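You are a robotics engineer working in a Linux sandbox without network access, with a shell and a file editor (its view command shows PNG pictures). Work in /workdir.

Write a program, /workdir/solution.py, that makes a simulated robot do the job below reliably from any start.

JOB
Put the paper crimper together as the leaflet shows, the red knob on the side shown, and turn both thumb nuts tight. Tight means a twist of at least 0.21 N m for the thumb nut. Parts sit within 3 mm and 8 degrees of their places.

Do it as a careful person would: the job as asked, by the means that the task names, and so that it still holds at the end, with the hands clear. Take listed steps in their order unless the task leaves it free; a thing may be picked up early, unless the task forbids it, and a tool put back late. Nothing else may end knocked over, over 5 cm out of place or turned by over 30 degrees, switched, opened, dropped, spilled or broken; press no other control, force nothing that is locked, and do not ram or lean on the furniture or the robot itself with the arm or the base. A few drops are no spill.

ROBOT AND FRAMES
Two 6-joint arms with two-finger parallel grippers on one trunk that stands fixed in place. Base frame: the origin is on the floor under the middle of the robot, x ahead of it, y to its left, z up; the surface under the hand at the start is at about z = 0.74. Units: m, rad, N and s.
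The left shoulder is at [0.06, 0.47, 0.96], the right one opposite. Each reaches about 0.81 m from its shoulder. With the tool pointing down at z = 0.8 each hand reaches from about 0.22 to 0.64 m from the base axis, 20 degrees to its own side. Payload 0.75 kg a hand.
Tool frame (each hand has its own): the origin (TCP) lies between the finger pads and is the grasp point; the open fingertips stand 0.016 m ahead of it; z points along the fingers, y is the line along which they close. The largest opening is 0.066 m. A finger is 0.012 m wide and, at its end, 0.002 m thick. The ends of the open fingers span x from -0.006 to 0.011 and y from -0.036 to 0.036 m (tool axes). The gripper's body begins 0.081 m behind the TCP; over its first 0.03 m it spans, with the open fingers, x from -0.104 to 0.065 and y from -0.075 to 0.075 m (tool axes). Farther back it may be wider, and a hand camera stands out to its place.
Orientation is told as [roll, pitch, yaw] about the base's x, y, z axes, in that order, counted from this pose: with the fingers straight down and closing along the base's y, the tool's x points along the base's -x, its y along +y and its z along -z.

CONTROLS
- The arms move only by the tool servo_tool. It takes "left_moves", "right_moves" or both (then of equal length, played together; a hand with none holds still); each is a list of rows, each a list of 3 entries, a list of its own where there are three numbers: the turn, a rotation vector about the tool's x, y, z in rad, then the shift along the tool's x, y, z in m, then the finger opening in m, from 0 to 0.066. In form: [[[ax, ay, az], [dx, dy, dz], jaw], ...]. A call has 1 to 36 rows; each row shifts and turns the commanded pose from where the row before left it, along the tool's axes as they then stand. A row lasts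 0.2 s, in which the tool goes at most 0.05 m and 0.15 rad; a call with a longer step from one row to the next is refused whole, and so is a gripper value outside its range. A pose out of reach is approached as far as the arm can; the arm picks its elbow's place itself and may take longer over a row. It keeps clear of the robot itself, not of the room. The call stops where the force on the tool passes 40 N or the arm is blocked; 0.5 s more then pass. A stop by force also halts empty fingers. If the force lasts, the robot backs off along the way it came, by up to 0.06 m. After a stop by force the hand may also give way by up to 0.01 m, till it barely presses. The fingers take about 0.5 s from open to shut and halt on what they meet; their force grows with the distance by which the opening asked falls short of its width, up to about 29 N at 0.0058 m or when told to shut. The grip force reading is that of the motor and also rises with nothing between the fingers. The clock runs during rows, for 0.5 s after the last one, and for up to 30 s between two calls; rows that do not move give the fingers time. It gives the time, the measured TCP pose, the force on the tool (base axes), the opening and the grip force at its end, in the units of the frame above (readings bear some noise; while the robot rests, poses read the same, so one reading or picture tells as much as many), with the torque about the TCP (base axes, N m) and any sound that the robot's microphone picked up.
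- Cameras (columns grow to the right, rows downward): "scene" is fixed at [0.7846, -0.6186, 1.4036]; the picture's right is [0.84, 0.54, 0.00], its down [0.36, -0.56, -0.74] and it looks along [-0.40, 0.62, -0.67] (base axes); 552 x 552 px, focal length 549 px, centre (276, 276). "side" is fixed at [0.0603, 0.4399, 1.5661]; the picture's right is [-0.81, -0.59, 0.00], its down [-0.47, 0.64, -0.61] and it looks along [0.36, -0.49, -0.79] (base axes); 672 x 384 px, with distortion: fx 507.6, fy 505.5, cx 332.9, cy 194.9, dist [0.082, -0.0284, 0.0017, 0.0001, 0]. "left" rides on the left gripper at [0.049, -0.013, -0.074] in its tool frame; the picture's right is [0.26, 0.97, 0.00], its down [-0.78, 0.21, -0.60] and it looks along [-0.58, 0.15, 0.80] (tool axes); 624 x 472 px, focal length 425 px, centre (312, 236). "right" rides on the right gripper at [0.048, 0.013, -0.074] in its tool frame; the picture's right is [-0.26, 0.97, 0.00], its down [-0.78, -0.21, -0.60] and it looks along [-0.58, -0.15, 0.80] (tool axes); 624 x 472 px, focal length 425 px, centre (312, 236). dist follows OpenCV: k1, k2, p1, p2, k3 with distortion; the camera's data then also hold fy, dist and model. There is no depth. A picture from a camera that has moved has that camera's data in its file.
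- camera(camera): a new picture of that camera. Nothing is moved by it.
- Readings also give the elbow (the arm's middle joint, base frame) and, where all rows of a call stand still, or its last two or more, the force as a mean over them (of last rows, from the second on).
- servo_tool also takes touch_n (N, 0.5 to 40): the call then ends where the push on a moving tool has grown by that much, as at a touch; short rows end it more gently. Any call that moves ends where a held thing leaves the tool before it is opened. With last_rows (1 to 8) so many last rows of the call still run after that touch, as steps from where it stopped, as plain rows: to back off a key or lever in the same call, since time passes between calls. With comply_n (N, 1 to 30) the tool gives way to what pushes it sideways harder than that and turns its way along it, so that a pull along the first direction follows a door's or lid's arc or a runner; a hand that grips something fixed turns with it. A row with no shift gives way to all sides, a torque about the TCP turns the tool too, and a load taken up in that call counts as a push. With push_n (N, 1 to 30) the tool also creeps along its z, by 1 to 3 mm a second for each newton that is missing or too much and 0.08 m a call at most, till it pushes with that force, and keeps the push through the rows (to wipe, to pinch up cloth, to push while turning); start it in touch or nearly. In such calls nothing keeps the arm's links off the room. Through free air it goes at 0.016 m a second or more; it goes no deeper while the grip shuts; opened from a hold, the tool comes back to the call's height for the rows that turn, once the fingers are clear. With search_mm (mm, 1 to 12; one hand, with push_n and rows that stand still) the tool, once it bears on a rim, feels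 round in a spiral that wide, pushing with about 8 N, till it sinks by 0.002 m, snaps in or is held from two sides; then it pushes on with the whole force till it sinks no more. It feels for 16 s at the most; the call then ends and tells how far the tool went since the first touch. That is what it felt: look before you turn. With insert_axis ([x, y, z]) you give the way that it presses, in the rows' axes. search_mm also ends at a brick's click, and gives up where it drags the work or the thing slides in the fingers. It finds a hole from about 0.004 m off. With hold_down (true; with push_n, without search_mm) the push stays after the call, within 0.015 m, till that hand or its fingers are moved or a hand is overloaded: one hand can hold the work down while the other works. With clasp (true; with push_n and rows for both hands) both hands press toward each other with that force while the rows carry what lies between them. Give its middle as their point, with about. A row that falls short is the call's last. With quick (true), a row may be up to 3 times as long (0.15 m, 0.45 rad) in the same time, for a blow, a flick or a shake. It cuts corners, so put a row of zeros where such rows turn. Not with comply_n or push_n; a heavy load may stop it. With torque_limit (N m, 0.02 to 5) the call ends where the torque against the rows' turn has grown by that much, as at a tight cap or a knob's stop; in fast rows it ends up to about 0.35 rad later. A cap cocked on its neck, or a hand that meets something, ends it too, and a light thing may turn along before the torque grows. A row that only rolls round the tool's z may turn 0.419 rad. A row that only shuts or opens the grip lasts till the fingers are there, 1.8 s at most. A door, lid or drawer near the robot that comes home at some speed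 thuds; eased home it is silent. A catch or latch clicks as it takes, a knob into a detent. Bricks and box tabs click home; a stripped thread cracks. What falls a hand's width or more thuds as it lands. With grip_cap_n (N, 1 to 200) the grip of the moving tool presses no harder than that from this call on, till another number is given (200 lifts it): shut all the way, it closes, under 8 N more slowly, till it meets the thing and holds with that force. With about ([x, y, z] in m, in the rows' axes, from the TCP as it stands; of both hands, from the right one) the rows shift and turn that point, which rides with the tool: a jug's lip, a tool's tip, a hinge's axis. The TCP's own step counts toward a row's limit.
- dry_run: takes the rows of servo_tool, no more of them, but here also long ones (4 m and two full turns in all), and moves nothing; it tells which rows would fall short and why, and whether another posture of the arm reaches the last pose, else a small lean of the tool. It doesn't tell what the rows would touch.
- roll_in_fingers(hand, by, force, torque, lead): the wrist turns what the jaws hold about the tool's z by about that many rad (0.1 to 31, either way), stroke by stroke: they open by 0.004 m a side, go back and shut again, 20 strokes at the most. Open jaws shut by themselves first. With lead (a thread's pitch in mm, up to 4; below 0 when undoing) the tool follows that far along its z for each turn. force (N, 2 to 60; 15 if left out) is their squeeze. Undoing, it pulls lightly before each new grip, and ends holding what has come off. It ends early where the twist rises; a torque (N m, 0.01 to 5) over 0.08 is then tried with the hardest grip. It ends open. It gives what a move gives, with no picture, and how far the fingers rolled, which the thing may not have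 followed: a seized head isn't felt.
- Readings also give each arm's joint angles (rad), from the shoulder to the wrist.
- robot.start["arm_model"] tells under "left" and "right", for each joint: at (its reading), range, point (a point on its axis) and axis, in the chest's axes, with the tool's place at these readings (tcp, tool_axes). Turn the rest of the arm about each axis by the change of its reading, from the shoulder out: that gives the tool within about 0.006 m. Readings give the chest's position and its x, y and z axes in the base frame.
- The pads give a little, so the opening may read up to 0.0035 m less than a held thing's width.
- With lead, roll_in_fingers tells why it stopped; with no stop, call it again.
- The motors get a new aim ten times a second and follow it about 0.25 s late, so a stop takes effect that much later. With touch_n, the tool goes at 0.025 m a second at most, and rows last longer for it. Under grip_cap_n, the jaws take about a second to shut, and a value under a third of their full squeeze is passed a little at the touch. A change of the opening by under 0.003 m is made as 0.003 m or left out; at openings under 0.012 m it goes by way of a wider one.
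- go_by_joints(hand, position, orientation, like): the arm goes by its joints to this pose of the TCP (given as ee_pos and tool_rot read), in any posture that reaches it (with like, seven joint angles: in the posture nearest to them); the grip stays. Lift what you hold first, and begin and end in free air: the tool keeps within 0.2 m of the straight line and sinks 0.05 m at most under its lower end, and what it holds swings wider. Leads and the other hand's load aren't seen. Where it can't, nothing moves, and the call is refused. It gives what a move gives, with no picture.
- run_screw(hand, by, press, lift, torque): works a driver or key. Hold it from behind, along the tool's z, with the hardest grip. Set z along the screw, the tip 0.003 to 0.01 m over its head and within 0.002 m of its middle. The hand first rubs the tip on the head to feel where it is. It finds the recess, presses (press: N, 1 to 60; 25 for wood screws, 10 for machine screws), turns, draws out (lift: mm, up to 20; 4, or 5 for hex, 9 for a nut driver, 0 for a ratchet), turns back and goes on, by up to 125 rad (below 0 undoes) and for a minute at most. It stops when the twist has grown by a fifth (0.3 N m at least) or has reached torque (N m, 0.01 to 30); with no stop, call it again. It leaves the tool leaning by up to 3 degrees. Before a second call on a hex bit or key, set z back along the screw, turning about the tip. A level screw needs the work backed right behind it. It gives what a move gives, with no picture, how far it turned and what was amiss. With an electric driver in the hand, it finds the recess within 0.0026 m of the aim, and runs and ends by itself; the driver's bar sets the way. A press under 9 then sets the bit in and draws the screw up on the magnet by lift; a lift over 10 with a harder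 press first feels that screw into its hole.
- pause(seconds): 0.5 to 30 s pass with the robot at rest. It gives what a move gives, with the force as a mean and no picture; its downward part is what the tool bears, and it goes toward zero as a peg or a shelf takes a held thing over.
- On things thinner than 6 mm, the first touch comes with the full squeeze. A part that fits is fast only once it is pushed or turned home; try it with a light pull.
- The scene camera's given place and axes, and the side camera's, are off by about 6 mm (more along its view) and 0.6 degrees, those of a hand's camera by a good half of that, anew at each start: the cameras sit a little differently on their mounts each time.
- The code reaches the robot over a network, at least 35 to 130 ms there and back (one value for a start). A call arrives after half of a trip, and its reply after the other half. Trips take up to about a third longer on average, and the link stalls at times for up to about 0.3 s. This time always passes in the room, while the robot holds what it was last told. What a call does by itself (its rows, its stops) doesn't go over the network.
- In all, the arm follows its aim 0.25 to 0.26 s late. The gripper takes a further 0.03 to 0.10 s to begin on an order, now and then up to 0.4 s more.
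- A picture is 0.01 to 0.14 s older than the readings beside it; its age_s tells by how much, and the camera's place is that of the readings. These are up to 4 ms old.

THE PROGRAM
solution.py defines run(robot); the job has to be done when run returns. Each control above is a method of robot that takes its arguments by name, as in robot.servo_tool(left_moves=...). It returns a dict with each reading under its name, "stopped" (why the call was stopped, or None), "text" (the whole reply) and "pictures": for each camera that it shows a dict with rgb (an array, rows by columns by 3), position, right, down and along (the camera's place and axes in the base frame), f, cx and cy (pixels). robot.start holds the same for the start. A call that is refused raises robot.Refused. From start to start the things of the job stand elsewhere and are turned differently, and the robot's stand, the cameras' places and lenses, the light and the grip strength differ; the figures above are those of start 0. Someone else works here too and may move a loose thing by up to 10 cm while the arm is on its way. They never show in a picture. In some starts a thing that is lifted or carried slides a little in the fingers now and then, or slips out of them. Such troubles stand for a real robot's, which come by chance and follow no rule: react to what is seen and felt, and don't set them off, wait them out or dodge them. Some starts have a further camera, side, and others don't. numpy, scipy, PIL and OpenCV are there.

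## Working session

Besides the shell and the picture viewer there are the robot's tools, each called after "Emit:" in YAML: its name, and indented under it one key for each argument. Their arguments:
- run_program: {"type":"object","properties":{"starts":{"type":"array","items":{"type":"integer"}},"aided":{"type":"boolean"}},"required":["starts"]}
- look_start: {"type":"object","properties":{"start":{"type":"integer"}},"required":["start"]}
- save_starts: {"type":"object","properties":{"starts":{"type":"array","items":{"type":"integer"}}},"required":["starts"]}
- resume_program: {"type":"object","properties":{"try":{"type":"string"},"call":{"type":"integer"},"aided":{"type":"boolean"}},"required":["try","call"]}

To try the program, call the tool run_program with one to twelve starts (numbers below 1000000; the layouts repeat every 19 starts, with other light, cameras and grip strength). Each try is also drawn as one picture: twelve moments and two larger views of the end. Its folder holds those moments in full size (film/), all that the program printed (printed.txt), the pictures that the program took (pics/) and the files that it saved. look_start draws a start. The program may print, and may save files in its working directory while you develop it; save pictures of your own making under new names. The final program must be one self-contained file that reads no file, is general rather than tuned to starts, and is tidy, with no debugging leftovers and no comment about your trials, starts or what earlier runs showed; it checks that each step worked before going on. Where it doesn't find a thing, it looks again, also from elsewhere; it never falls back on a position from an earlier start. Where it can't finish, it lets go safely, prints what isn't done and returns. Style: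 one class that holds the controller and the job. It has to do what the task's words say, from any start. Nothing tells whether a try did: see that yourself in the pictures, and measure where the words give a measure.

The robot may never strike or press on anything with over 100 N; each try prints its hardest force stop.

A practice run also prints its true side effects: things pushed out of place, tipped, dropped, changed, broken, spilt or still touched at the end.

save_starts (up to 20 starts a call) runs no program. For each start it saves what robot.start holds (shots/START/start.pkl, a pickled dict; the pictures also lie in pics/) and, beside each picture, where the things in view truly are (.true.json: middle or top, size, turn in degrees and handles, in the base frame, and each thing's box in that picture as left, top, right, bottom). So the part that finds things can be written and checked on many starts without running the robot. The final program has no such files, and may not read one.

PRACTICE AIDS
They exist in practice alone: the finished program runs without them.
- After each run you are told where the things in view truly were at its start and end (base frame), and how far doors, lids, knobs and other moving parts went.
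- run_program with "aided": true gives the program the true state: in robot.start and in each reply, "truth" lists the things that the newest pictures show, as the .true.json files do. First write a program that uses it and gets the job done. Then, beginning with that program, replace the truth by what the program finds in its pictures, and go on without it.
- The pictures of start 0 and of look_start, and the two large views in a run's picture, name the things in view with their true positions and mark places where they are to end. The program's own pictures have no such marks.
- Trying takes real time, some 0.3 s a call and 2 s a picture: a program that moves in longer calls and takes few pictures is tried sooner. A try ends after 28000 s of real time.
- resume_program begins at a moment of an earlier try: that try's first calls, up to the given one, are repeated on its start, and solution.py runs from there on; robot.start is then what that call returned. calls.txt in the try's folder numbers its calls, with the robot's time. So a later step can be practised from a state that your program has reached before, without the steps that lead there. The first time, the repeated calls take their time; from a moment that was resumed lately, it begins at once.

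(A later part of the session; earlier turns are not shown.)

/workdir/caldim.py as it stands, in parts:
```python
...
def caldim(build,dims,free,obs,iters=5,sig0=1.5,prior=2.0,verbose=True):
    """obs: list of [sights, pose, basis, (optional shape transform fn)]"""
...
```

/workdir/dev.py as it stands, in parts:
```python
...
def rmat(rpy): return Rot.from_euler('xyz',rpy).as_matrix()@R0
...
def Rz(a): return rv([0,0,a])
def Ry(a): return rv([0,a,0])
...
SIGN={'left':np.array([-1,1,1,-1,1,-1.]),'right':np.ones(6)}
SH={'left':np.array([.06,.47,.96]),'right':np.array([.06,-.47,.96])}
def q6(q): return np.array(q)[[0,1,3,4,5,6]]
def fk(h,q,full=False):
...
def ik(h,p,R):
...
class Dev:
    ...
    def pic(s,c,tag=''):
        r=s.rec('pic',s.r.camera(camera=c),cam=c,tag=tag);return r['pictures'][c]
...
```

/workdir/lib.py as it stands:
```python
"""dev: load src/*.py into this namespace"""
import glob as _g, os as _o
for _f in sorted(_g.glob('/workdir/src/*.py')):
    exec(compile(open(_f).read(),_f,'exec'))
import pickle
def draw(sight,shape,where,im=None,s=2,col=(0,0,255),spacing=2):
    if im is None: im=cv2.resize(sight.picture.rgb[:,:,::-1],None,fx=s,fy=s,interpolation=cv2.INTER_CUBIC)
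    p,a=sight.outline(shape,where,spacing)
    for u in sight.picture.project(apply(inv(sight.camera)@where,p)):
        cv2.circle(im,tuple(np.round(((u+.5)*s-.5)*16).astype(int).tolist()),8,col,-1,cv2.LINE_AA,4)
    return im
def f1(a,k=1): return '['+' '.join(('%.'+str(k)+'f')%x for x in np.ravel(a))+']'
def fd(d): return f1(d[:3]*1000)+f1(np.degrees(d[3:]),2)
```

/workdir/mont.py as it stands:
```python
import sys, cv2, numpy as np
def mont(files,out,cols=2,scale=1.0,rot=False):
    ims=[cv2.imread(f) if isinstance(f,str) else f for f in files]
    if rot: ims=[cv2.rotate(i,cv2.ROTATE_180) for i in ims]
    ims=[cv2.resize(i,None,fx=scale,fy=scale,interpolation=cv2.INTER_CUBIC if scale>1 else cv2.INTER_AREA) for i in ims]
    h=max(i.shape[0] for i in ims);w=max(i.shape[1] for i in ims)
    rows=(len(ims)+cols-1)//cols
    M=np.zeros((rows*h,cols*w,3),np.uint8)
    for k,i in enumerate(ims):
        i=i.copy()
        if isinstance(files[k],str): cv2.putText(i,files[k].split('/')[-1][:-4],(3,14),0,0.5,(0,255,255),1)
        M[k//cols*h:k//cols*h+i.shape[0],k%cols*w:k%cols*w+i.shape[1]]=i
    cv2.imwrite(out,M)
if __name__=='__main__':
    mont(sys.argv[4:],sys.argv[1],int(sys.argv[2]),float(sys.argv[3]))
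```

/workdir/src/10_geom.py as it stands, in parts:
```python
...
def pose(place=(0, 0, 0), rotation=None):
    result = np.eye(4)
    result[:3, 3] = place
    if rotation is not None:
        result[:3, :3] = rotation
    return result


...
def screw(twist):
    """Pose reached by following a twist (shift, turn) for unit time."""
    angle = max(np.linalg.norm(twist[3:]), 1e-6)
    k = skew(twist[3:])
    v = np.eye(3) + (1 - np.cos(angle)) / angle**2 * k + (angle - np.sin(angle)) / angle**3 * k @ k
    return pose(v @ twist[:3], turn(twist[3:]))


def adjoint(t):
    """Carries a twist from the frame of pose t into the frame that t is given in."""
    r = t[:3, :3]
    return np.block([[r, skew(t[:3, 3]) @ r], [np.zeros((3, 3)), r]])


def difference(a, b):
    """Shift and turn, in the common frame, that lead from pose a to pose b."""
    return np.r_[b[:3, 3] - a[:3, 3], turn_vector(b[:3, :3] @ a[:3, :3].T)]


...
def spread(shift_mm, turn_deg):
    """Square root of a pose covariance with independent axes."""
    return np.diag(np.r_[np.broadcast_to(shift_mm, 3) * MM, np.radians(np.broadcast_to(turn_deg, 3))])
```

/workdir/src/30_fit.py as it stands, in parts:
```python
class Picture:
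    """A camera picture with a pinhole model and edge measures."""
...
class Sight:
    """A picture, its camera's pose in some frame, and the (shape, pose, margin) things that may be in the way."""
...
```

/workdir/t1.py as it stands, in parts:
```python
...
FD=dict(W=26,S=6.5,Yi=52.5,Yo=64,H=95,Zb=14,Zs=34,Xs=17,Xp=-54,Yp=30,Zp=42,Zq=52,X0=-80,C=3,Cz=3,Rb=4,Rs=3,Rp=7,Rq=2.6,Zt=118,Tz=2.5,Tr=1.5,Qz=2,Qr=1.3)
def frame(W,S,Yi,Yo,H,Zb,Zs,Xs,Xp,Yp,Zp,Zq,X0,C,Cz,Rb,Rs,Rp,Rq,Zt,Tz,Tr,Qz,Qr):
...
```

```bash
cd /workdir; sed -i 's/^FD=.*/FD=dict(W=26,S=6.4,Yi=52,Yo=64,H=93.7,Zb=14.2,Zs=34,Xs=17,Xp=-54,Yp=30,Zp=41,Zq=51,X0=-80,C=2,Cz=3,Rb=4,Rs=2.85,Rp=7,Rq=2.8,Zt=116.8,Tz=2.2,Tr=1.0,Qz=2,Qr=1.5)/' t1.py
cat > t3.py <<'E'
from caldim import *
from t1 import frame,FD
import dev
F=frame(**FD);D={};obs=[]
for run,b in(('008_start3',(.45,.075)),('009_start0',(.45,-.025)),('009_start10',(.55,-.025)),('009_start19',(.45,-.025)),('009_start6',(.5,-.025))):
    L=pickle.load(open(f'runs/{run}/log.pkl','rb'));g=pose([b[0]+.035,b[1],.749]);D[run]=[];ms=[]
    for l in L:
        if l['kind']=='pic' and l['tag'] in('frame','small'):
            h=l['cam'];pic=Picture(l['r']['pictures'][h]);s=Sight(pic,pic.told)
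            f=fit(F,g,adjoint(inv(g)@pic.told)@spread(7,3),[s],tries=4);ms.append(f.match)
            r=l['last'];tool=pose(r[h+'_ee_pos'],dev.rmat(r[h+'_tool_rot']))
            D[run].append(dict(h=h,tag=l['tag'],cam=g@inv(f.pose)@pic.told,told=pic.told,tool=tool,q=dev.q6(r[h+'_joint angles']),cmd=pose(*l['cmd'][h]),match=f.match,doubt=f.doubt,g=g,F=np.r_[r[h+'_wrist_force'],r[h+'_wrist_torque']]))
            if l['tag']=='frame' and f.match>.6 and np.linalg.norm(pic.told[:3,3]-g[:3,3])<.31: obs.append([[s],f.pose,spread(5,2)]);pic.maps={}
    print(run,f1(ms,2))
pickle.dump(D,open('armdata.pkl','wb'));print(len(obs))
caldim(frame,FD,list(FD),obs,3,1.0)
E
time python3 t3.py
```

```text
008_start3 [0.88 0.86 0.82 0.82 0.88 0.85 0.85 0.86 0.89 0.77 0.83 0.85 0.87 0.85 0.85 0.85 0.85 0.85 0.84 0.84 0.83 0.82 0.84 0.84 0.87 0.86 0.86 0.85 0.88 0.87 0.88 0.85 0.84 0.87 0.86 0.85 0.89 0.89 0.89 0.88 0.89 0.89 0.89 0.87 0.88 0.89 0.88 0.88]
009_start0 [0.90 0.85 0.91 0.92 0.91 0.91 0.88 0.92 0.89 0.90 0.81 0.91 0.89 0.89 0.89 0.89 0.88 0.89 0.89 0.89 0.87 0.88 0.88 0.88 0.89 0.89 0.87 0.88 0.86 0.88 0.88 0.88 0.89 0.87 0.89 0.89 0.90 0.88 0.88 0.88 0.86 0.86 0.88 0.89 0.90 0.90 0.88 0.87]
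009_start10 [0.92 0.90 0.93 0.92 0.93 0.90 0.90 0.92 0.92 0.91 0.88 0.91 0.92 0.91 0.91 0.91 0.92 0.91 0.92 0.92 0.92 0.92 0.92 0.93 0.92 0.85 0.88 0.87 0.89 0.88 0.90 0.88 0.83 0.85 0.86 0.91 0.91 0.82 0.81 0.77 0.78 0.79 0.77 0.76 0.79 0.78 0.79 0.79]
009_start19 [0.86 0.85 0.92 0.92 0.92 0.92 0.89 0.91 0.89 0.91 0.83 0.91 0.88 0.90 0.89 0.90 0.90 0.89 0.88 0.88 0.88 0.88 0.88 0.89 0.89 0.89 0.87 0.89 0.88 0.87 0.88 0.90 0.87 0.86 0.90 0.87 0.91 0.88 0.88 0.87 0.88 0.88 0.89 0.91 0.90 0.90 0.88 0.87]
009_start6 [0.91 0.91 0.91 0.88 0.91 0.92 0.88 0.89 0.91 0.90 0.89 0.91 0.91 0.90 0.91 0.91 0.91 0.91 0.91 0.91 0.91 0.90 0.91 0.91 0.71 0.78 0.83 0.82 0.83 0.83 0.82 0.83 0.80 0.85 0.83 0.80 0.77 0.77 0.76 0.77 0.80 0.78 0.76 0.77 0.79 0.78 0.79 0.78]
26
match 0.862 rms 0.19 W=26.04(0.03), S=6.33(0.03), Yi=51.90(0.05), Yo=63.94(0.05), H=93.83(0.15), Zb=14.47(0.17), Zs=34.23(0.17), Xs=17.00(0.05), Xp=-54.03(0.05), Yp=29.96(0.04), Zp=41.26(0.16), Zq=51.13(0.20), X0=-80.04(0.06), C=1.92(0.06), Cz=3.05(0.20), Rb=4.26(0.16), Rs=2.93(0.03), Rp=6.93(0.03), Rq=2.84(0.05), Zt=117.04(0.24), Tz=2.55(0.23), Tr=0.73(0.20), Qz=1.73(0.30), Qr=1.50(0.08)
real	1m36.257s
user	2m56.682s
sys	0m6.730s
```

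```bash
cd /workdir; cat > t4.py <<'E'
from lib import *
import dev
D=pickle.load(open('armdata.pkl','rb'))
M={}
for h in('left','right'):
    Ts=[inv(d['tool'])@d['told'] for r in D for d in D[r] if d['h']==h]
    m=pose(np.mean([t[:3,3] for t in Ts],0),Rotation.from_matrix([t[:3,:3] for t in Ts]).mean().as_matrix());M[h]=m
    print(h,f1(m[:3,3]*1e3,2),f1(m[:3,:3].T,4),'std',fd(np.std([difference(m,t) for t in Ts],0)))
    for r in D: print('   ',r,fd(np.mean([difference(m,inv(d['tool'])@d['told']) for d in D[r] if d['h']==h],0)))
    print(' q vs told',fd(np.std([difference(pose(*dev.fk(h,d['q'])),d['told']@inv(m)) for r in D for d in D[r] if d['h']==h],0)),'q vs tool',fd(np.std([difference(pose(*dev.fk(h,d['q'])),d['tool']) for r in D for d in D[r] if d['h']==h],0)))
pickle.dump(M,open('mounts.pkl','wb'))
for r in list(D)[:2]:
  for h in('left','right'):
    S=[d for d in D[r] if d['h']==h and d['tag']=='small']
    for nm,fn in(('told',lambda d:d['told']@inv(M[h])),('tool',lambda d:d['tool']),('q',lambda d:pose(*dev.fk(h,d['q']))),('cmd',lambda d:d['cmd'])):
        e=np.array([difference(fn(d),d['cam']@inv(M[h])) for d in S]);print(r,h,nm,fd(e.mean(0)),fd(e.std(0)))
E
python3 t4.py
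```

```text
left [48.84 -13.15 -73.60] [0.2554 0.9668 -0.0004 -0.7755 0.2046 -0.5973 -0.5774 0.1529 0.8020] std [1.1 0.7 0.5][0.09 0.08 0.10]
    008_start3 [0.3 -0.2 -0.2][0.00 -0.03 -0.11]
    009_start0 [-1.2 0.3 -0.1][0.00 0.03 0.12]
    009_start10 [0.5 0.3 -0.3][0.02 0.07 0.01]
    009_start19 [-1.0 0.5 -0.1][-0.03 -0.06 -0.05]
    009_start6 [1.4 -0.8 0.7][0.01 -0.02 0.03]
 q vs told [0.8 1.0 0.6][0.10 0.09 0.10] q vs tool [0.3 0.3 0.4][0.06 0.06 0.06]
right [48.58 13.01 -74.47] [-0.2561 0.9666 0.0003 -0.7753 -0.2052 -0.5973 -0.5773 -0.1533 0.8020] std [0.5 0.6 0.4][0.08 0.08 0.10]
    008_start3 [-0.5 -0.4 0.2][-0.04 -0.01 -0.11]
    009_start0 [0.2 0.5 -0.2][-0.02 -0.01 0.12]
    009_start10 [0.4 -0.5 0.1][-0.01 0.01 0.02]
    009_start19 [0.3 0.4 -0.0][0.05 0.02 -0.06]
    009_start6 [-0.4 -0.0 0.0][0.02 0.00 0.03]
 q vs told [0.5 0.5 0.5][0.10 0.08 0.11] q vs tool [0.3 0.3 0.4][0.06 0.07 0.05]
008_start3 left told [-3.4 -5.5 -4.6][-1.19 0.22 0.13] [0.1 0.2 0.1][0.02 0.02 0.04]
008_start3 left tool [-3.9 -5.3 -4.4][-1.21 0.23 0.24] [0.1 0.1 0.1][0.03 0.04 0.05]
008_start3 left q [-3.9 -5.2 -4.4][-1.19 0.16 0.26] [0.2 0.2 0.3][0.03 0.04 0.06]
008_start3 left cmd [-4.9 -3.7 -15.6][-0.17 1.17 -0.06] [1.2 1.4 2.8][0.22 0.19 0.11]
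008_start3 right told [-1.3 0.5 -0.1][0.91 1.44 0.43] [0.1 0.2 0.2][0.04 0.01 0.03]
008_start3 right tool [-0.9 1.2 -0.0][0.91 1.40 0.54] [0.1 0.1 0.3][0.05 0.04 0.04]
008_start3 right q [-1.0 1.3 -0.3][0.93 1.45 0.51] [0.2 0.3 0.3][0.04 0.07 0.03]
008_start3 right cmd [-3.1 -1.5 -18.5][-0.42 2.88 0.65] [1.2 0.6 4.1][0.34 0.39 0.09]
009_start0 left told [-4.3 -5.1 0.5][1.00 -3.63 -1.86] [0.1 0.1 0.1][0.03 0.02 0.04]
009_start0 left tool [-4.2 -6.5 0.8][1.07 -3.65 -1.98] [0.1 0.1 0.1][0.05 0.04 0.03]
009_start0 left q [-4.3 -6.6 0.7][1.02 -3.63 -1.95] [0.3 0.3 0.3][0.05 0.04 0.06]
009_start0 left cmd [-5.4 -3.8 -20.9][3.00 -2.14 -1.93] [0.8 1.6 2.5][0.20 0.18 0.17]
009_start0 right told [5.8 -3.0 1.5][-2.18 -0.23 2.70] [0.1 0.2 0.2][0.03 0.03 0.04]
009_start0 right tool [5.6 -2.6 1.7][-2.13 -0.22 2.59] [0.1 0.2 0.2][0.03 0.04 0.03]
009_start0 right q [5.8 -2.7 1.6][-2.11 -0.32 2.55] [0.3 0.3 0.2][0.05 0.05 0.05]
009_start0 right cmd [4.9 -5.1 -9.0][-3.38 0.20 2.52] [1.2 1.4 3.8][0.29 0.13 0.11]
```

```bash
cd /workdir; cat > t5.py <<'E'
from lib import *
import dev
D=pickle.load(open('armdata.pkl','rb'));M=pickle.load(open('mounts.pkl','rb'))
def grav(h,q):
    p,R,J=dev.fk(h,q,True);qq=q*dev.SIGN[h]
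    # horizontal lever of elbow, wrist, tool about joints
    w=p-R[:,2]*.1997;e=dev.SH[h]+dev.Rz(qq[0])@dev.Ry(qq[1])@[.05955,0,.3];c=p-R[:,2]*.1
    tau=np.zeros(6);ax=J[3:].T;pts=[dev.SH[h],dev.SH[h],e,w,w,w]
    for pt,m,n in(((dev.SH[h]+e)/2,.8,2),((e+w)/2,.6,3),(c,.9,6)):
        for j in range(n): tau[j]+=ax[j]@np.cross(pt-pts[j],[0,0,-9.81*m])
    return tau
blocks={'off':(6,.05),'mount':(6,None),'base':(6,None),'grav':(6,.01),'lash':(6,.01),'gain':(6,.03)}
def model(h,d,P):
    q=dev.ik(h,d['tool'][:3,3],d['tool'][:3,:3]);qc=dev.ik(h,d['cmd'][:3,3],d['cmd'][:3,:3])
    q2=q+P.get('off',0)
    if 'grav' in P: q2=q2+P['grav']*grav(h,q)
    if 'lash' in P: q2=q2+P['lash']*np.tanh((qc-q+np.array([0,.02,.008,0,0,0]))/.003)
    if 'gain' in P: q2=q2+P['gain']*(q-[.7,.4,1.3,0,1.1,0])
    T=pose(*dev.fk(h,q2))@M[h]
    if 'mount' in P: T=T@screw(P['mount'])
    if 'base' in P: b=pose(dev.SH[h]);T=b@screw(P['base'])@inv(b)@T
    return T
if __name__=='__main__':
 for names in(['off'],['off','mount'],['off','grav'],['off','mount','grav'],['off','mount','base'],['off','mount','grav','lash'],['off','mount','gain'],['off','mount','grav','base']):
  print(names);E=[]
  for r in D:
   for h in('left','right'):
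    S=[d for d in D[r] if d['h']==h and d['tag']=='frame']
    sc=np.concatenate([[.003]*3+[.01]*3 if blocks[n][1] is None else [blocks[n][1]]*6 for n in names])
    def res(x):
        P={n:(x*sc)[6*i:6*i+6] for i,n in enumerate(names)}
        return np.r_[np.concatenate([difference(model(h,d,P),d['cam'])/([4e-4]*3+[1.5e-3]*3) for d in S]),x]
    s=least_squares(res,np.zeros(len(sc)));e=s.fun[:-len(sc)].reshape(-1,6)*([4e-4]*3+[1.5e-3]*3);E.append(e)
    if names in(['off','mount','grav'],): print('   ',r,h[0],*[f1((s.x*sc)[6*i:6*i+6]*1e3) for i in range(len(names))])
  print('  rms',fd(np.sqrt((np.vstack(E)**2).mean(0))))
E
time OMP_NUM_THREADS=1 python3 t5.py
```

```text
['off']
  rms [1.7 2.0 1.6][0.26 0.28 0.17]
['off', 'mount']
  rms [0.6 0.8 1.5][0.22 0.25 0.11]
['off', 'grav']
  rms [1.7 2.0 1.5][0.27 0.27 0.16]
['off', 'mount', 'grav']
    008_start3 l [-1.2 -5.9 -1.4 12.5 -17.8 0.9] [-1.5 -5.9 1.4 5.0 -1.8 -0.3] [0.0 0.2 3.4 6.8 -4.7 0.0]
    008_start3 r [-18.7 6.8 1.1 33.3 24.2 -29.6] [2.2 0.9 4.0 2.5 -0.2 -3.2] [0.0 -0.4 -1.9 0.4 -0.2 0.0]
    009_start0 l [34.3 -10.6 -0.6 -66.8 -41.2 26.0] [-2.3 -1.0 -1.6 2.1 -1.3 -0.7] [-0.0 0.6 4.3 10.9 -7.6 0.0]
    009_start0 r [-3.0 19.4 -32.0 -11.2 20.8 -52.4] [0.8 2.4 0.9 -0.5 1.6 -2.0] [-0.0 -1.4 5.9 -1.4 0.1 0.0]
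    009_start10 l [17.1 4.0 -4.4 -45.1 -3.7 0.4] [1.1 -2.7 5.6 4.9 0.9 -0.1] [-0.0 0.1 1.2 4.2 -2.6 0.0]
    009_start10 r [22.9 6.6 29.4 -33.6 -46.1 -71.7] [-1.3 -3.0 -1.1 6.7 -1.0 -3.4] [-0.0 -2.1 -2.4 7.6 29.2 0.0]
    009_start19 l [34.5 -13.5 -2.9 -67.2 -40.8 26.3] [1.0 -1.9 -3.1 2.6 -3.5 -4.6] [0.0 0.9 4.7 12.9 -4.9 0.0]
    009_start19 r [-2.3 19.0 -25.0 -11.7 21.0 -50.2] [-0.9 1.6 1.0 5.5 -0.9 -2.6] [0.0 -1.5 4.1 0.2 -0.7 0.0]
    009_start6 l [-13.5 27.8 -28.8 15.0 50.4 3.7] [-0.9 5.4 6.0 0.1 1.2 1.4] [-0.0 -1.5 1.0 -0.7 3.3 0.0]
    009_start6 r [16.5 -9.9 7.9 -35.7 -18.6 13.7] [2.7 -1.0 -5.5 7.7 0.4 -0.9] [-0.0 0.7 -0.4 8.7 5.7 0.0]
  rms [0.6 0.8 1.4][0.23 0.23 0.09]
['off', 'mount', 'base']
  rms [0.4 0.4 1.3][0.20 0.22 0.05]
['off', 'mount', 'grav', 'lash']
  rms [0.6 0.8 1.3][0.23 0.21 0.09]
['off', 'mount', 'gain']
  rms [0.5 0.7 1.3][0.23 0.23 0.11]
['off', 'mount', 'grav', 'base']
  rms [0.4 0.4 1.3][0.19 0.21 0.06]
real	1m1.809s
user	1m1.700s
sys	0m0.088s
```

```bash
cd /workdir; cat > t6.py <<'E'
from t5 import *
names=['off','mount','base']
for r,h in(('009_start0','left'),('009_start10','right'),('008_start3','left')):
    S=[d for d in D[r] if d['h']==h and d['tag']=='frame']
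    sc=np.concatenate([[.003]*3+[.01]*3 if blocks[n][1] is None else [blocks[n][1]]*6 for n in names])
    def res(x):
        P={n:(x*sc)[6*i:6*i+6] for i,n in enumerate(names)}
        return np.r_[np.concatenate([difference(model(h,d,P),d['cam'])/([4e-4]*3+[1.5e-3]*3) for d in S]),x]
    s=least_squares(res,np.zeros(len(sc)));P={n:(s.x*sc)[6*i:6*i+6] for i,n in enumerate(names)}
    print(r,h,*[f1(P[n]*1e3) for n in names])
    for d in S:
        T=model(h,d,P);q=dev.ik(h,d['tool'][:3,3],d['tool'][:3,:3]);qc=dev.ik(h,d['cmd'][:3,3],d['cmd'][:3,:3])
        a,b=T@inv(M[h]),d['cam']@inv(M[h])
        dq=dev.ik(h,b[:3,3],b[:3,:3])-dev.ik(h,a[:3,3],a[:3,:3])
        print('  dq',f1(dq*1e3),'q-qc',f1((q-qc)*1e3,0),'q',f1(q),'sd',f1(np.degrees(np.sqrt(np.diag(d['doubt'])[3:])),2))
E
OMP_NUM_THREADS=1 python3 t6.py
```

```text
009_start0 left [21.2 -5.1 -4.1 -67.0 -33.6 13.5] [-1.3 0.3 -2.1 0.7 -0.7 -0.3] [-7.7 -2.0 -1.7 6.0 7.5 -0.8]
  dq [-0.2 1.0 -1.3 0.6 0.6 0.4] q-qc [-7 9 11 -6 0 1] q [0.8 0.3 1.5 0.4 1.1 0.1] sd [0.14 0.19 0.12]
  dq [0.2 -1.3 3.8 0.4 -3.9 -1.0] q-qc [-4 7 2 6 9 -9] q [1.0 0.4 1.5 0.1 0.9 0.6] sd [0.14 0.18 0.15]
  dq [0.7 -1.0 3.0 -1.4 -3.1 2.2] q-qc [2 4 17 4 -3 7] q [0.9 0.7 1.1 -0.2 1.3 -0.5] sd [0.08 0.11 0.07]
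  dq [0.4 0.5 -0.8 -0.6 0.4 0.1] q-qc [-6 51 -8 11 -2 -2] q [1.0 0.6 1.1 -0.3 1.4 -0.5] sd [0.11 0.14 0.10]
  dq [0.9 1.1 -2.0 -1.0 2.2 0.3] q-qc [6 53 -12 -0 13 9] q [0.9 0.5 1.3 -0.3 1.2 -0.7] sd [0.11 0.13 0.09]
  dq [0.3 0.5 -1.0 -0.5 0.0 1.3] q-qc [-2 49 -6 -8 10 -4] q [0.9 0.4 1.4 0.1 1.2 0.5] sd [0.16 0.24 0.16]
  dq [-1.1 0.7 -1.8 1.0 1.8 -1.5] q-qc [-5 0 23 6 -11 3] q [1.3 0.6 1.0 -0.3 1.7 0.6] sd [0.21 0.34 0.24]
  dq [-0.1 0.0 -0.0 0.5 0.1 -0.0] q-qc [5 7 12 -1 2 8] q [1.0 0.6 1.0 -0.2 1.5 -0.4] sd [0.13 0.17 0.12]
  dq [-0.4 -1.0 2.1 0.5 -0.9 -0.0] q-qc [8 5 13 -11 -7 5] q [0.6 0.7 0.9 0.3 1.7 -0.8] sd [0.15 0.14 0.10]
  dq [0.2 -0.1 0.4 -0.2 -0.6 0.2] q-qc [-2 55 -13 3 15 3] q [0.8 0.5 1.2 -0.0 1.3 -1.1] sd [0.11 0.12 0.08]
  dq [0.3 0.6 -1.8 -0.6 1.7 -0.2] q-qc [2 8 4 -1 -2 -10] q [0.7 0.9 0.7 0.4 1.5 0.7] sd [0.10 0.11 0.08]
  dq [-0.5 -0.9 0.1 -0.2 0.5 0.6] q-qc [4 49 -0 3 1 2] q [0.7 0.6 1.0 0.1 1.6 -0.8] sd [0.15 0.15 0.10]
  dq [-0.3 0.2 -0.0 0.7 0.2 -1.1] q-qc [-3 9 8 4 7 -3] q [0.9 0.7 1.0 -0.1 1.4 -0.7] sd [0.10 0.10 0.07]
  dq [-0.6 0.0 -0.3 1.1 0.1 -1.6] q-qc [9 52 -13 -13 8 15] q [0.8 0.5 1.5 0.0 1.0 -1.0] sd [0.11 0.11 0.07]
009_start10 right [16.4 -20.1 12.5 -34.5 -30.8 -78.1] [-2.2 -0.4 -3.3 2.0 -1.2 -3.2] [-1.7 2.3 -8.1 -4.0 4.1 0.7]
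  dq [0.4 -1.1 -3.0 -3.2 2.7 5.3] q-qc [2 -5 23 -6 -11 1] q [0.4 0.3 1.6 0.4 1.1 -0.7] sd [0.17 0.22 0.14]
  dq [-1.0 -6.0 15.8 3.8 -6.6 3.3] q-qc [-4 2 19 8 -7 1] q [0.8 0.7 0.6 -0.2 1.8 -0.8] sd [0.19 0.22 0.15]
  dq [0.3 -8.8 22.9 0.7 -11.0 0.6] q-qc [10 154 -526 -354 684 -1484] q [0.8 0.9 0.3 -0.1 2.0 -0.4] sd [0.19 0.20 0.15]
  dq [0.2 -14.0 32.5 0.3 -16.3 2.0] q-qc [238 544 -1116 -343 803 196] q [0.8 0.9 0.3 -0.1 2.0 -0.5] sd [0.19 0.19 0.15]
  dq [-0.3 -20.2 44.3 -0.4 -21.6 -1.1] q-qc [297 329 -906 -445 669 574] q [0.7 1.0 0.3 -0.0 1.9 -0.7] sd [0.15 0.16 0.11]
  dq [-0.1 26.4 -21.1 -0.9 25.0 -2.3] q-qc [-17 491 -998 141 710 107] q [0.7 1.0 0.3 -0.0 1.9 -0.7] sd [0.15 0.16 0.11]
  dq [-0.6 58.7 -109.8 -0.2 57.8 -3.7] q-qc [-12 229 -627 158 542 76] q [0.7 1.0 0.2 -0.0 2.0 -0.7] sd [0.15 0.16 0.11]
  dq [-0.7 4.4 -44.9 0.1 2.8 -1.9] q-qc [14 563 -924 -327 625 -1022] q [0.7 1.0 0.2 -0.0 2.0 -0.7] sd [0.15 0.16 0.10]
  dq [1.0 7.2 -13.8 3.5 12.4 -5.5] q-qc [-73 -137 420 -225 -611 -974] q [0.8 0.4 1.3 -0.5 1.1 -1.4] sd [0.16 0.19 0.13]
  dq [0.7 -5.2 15.3 -3.9 -3.6 4.8] q-qc [35 73 -44 14 -307 -1063] q [0.8 0.8 0.8 -0.3 1.0 -2.2] sd [0.12 0.09 0.07]
  dq [0.6 -37.8 47.1 -1.3 -36.4 13.4] q-qc [164 275 -463 -630 -65 -1761] q [0.8 1.1 0.3 -0.3 1.5 -1.8] sd [0.10 0.09 0.06]
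  dq [1.4 6.3 -11.2 0.1 13.0 -2.4] q-qc [-72 -286 745 -67 -1243 -1849] q [0.7 0.5 1.4 -0.3 0.6 -2.4] sd [0.14 0.14 0.10]
  dq [-0.4 -3.4 6.6 2.1 -2.0 -4.3] q-qc [-837 284 -389 1133 338 -3582] q [0.3 0.6 1.3 0.6 1.0 -1.9] sd [0.15 0.12 0.10]
  dq [-1.0 -8.1 22.5 2.2 -11.7 3.3] q-qc [121 29 15 -585 -249 -1740] q [0.8 0.9 0.7 -0.3 1.3 -1.5] sd [0.09 0.09 0.07]
008_start3 left [-2.5 -5.7 1.2 12.9 -13.6 -0.4] [-1.6 -5.3 1.4 3.3 -2.1 -0.5] [-1.9 1.1 -0.3 5.7 5.1 0.1]
  dq [0.8 4.7 -10.6 0.7 8.0 4.2] q-qc [-6 -13 42 -5 -16 3] q [0.6 0.6 0.9 0.3 2.0 -0.1] sd [0.21 0.19 0.14]
  dq [-0.3 1.8 -2.0 1.2 1.8 -0.9] q-qc [-2 39 -5 -10 10 7] q [0.6 0.2 1.8 0.4 1.1 -0.1] sd [0.15 0.20 0.14]
  dq [-0.1 0.4 2.7 -0.2 -5.4 -2.1] q-qc [-5 3 -1 11 7 -13] q [0.8 0.2 1.9 0.2 0.8 0.4] sd [0.14 0.20 0.15]
  dq [0.0 -1.8 0.2 1.5 1.5 -0.9] q-qc [-3 -1 23 9 -14 -5] q [1.3 0.7 0.9 -0.3 1.8 1.1] sd [0.21 0.28 0.26]
  dq [-0.1 -0.2 1.3 -0.1 -1.7 0.7] q-qc [6 37 8 -9 -2 13] q [0.8 0.4 1.5 -0.2 1.1 -0.6] sd [0.08 0.11 0.07]
  dq [0.9 -1.4 1.2 -1.2 1.1 1.6] q-qc [-3 50 -7 6 -3 -1] q [0.9 0.3 1.6 -0.3 1.2 -0.6] sd [0.12 0.15 0.10]
  dq [-0.4 -0.9 0.5 0.7 0.3 -1.2] q-qc [6 46 -6 -4 7 10] q [0.8 0.3 1.7 -0.3 1.1 -0.8] sd [0.12 0.14 0.10]
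  dq [0.5 -0.3 1.2 -0.1 -1.7 1.9] q-qc [-3 3 18 -3 -4 -10] q [0.9 0.6 1.1 -0.1 1.5 0.5] sd [0.16 0.18 0.15]
  dq [-0.4 1.9 -3.0 -0.9 2.6 0.3] q-qc [4 43 -5 -7 5 7] q [0.8 0.1 1.8 0.2 1.1 0.3] sd [0.18 0.23 0.17]
  dq [0.6 -1.7 5.4 -0.7 -4.5 0.6] q-qc [-2 -5 35 7 -14 -5] q [0.9 0.9 0.7 -0.1 1.7 0.7] sd [0.11 0.16 0.11]
  dq [-0.0 2.1 -2.5 -1.2 2.8 -0.0] q-qc [-4 42 -5 7 2 2] q [1.2 0.3 1.5 -0.3 1.5 0.6] sd [0.22 0.30 0.25]
  dq [-1.4 1.0 -1.6 0.5 0.3 -1.5] q-qc [4 6 10 -3 7 4] q [0.9 0.3 1.5 -0.2 1.3 -0.5] sd [0.14 0.18 0.12]
  dq [-0.6 -2.9 5.0 1.6 -4.3 -2.5] q-qc [5 3 17 -10 -11 7] q [0.4 0.5 1.3 0.3 1.6 -1.0] sd [0.16 0.16 0.11]
  dq [-0.3 -2.1 4.3 1.4 -4.2 -0.9] q-qc [-2 4 18 3 6 -10] q [0.8 0.5 1.2 0.2 1.2 0.9] sd [0.15 0.16 0.13]
```

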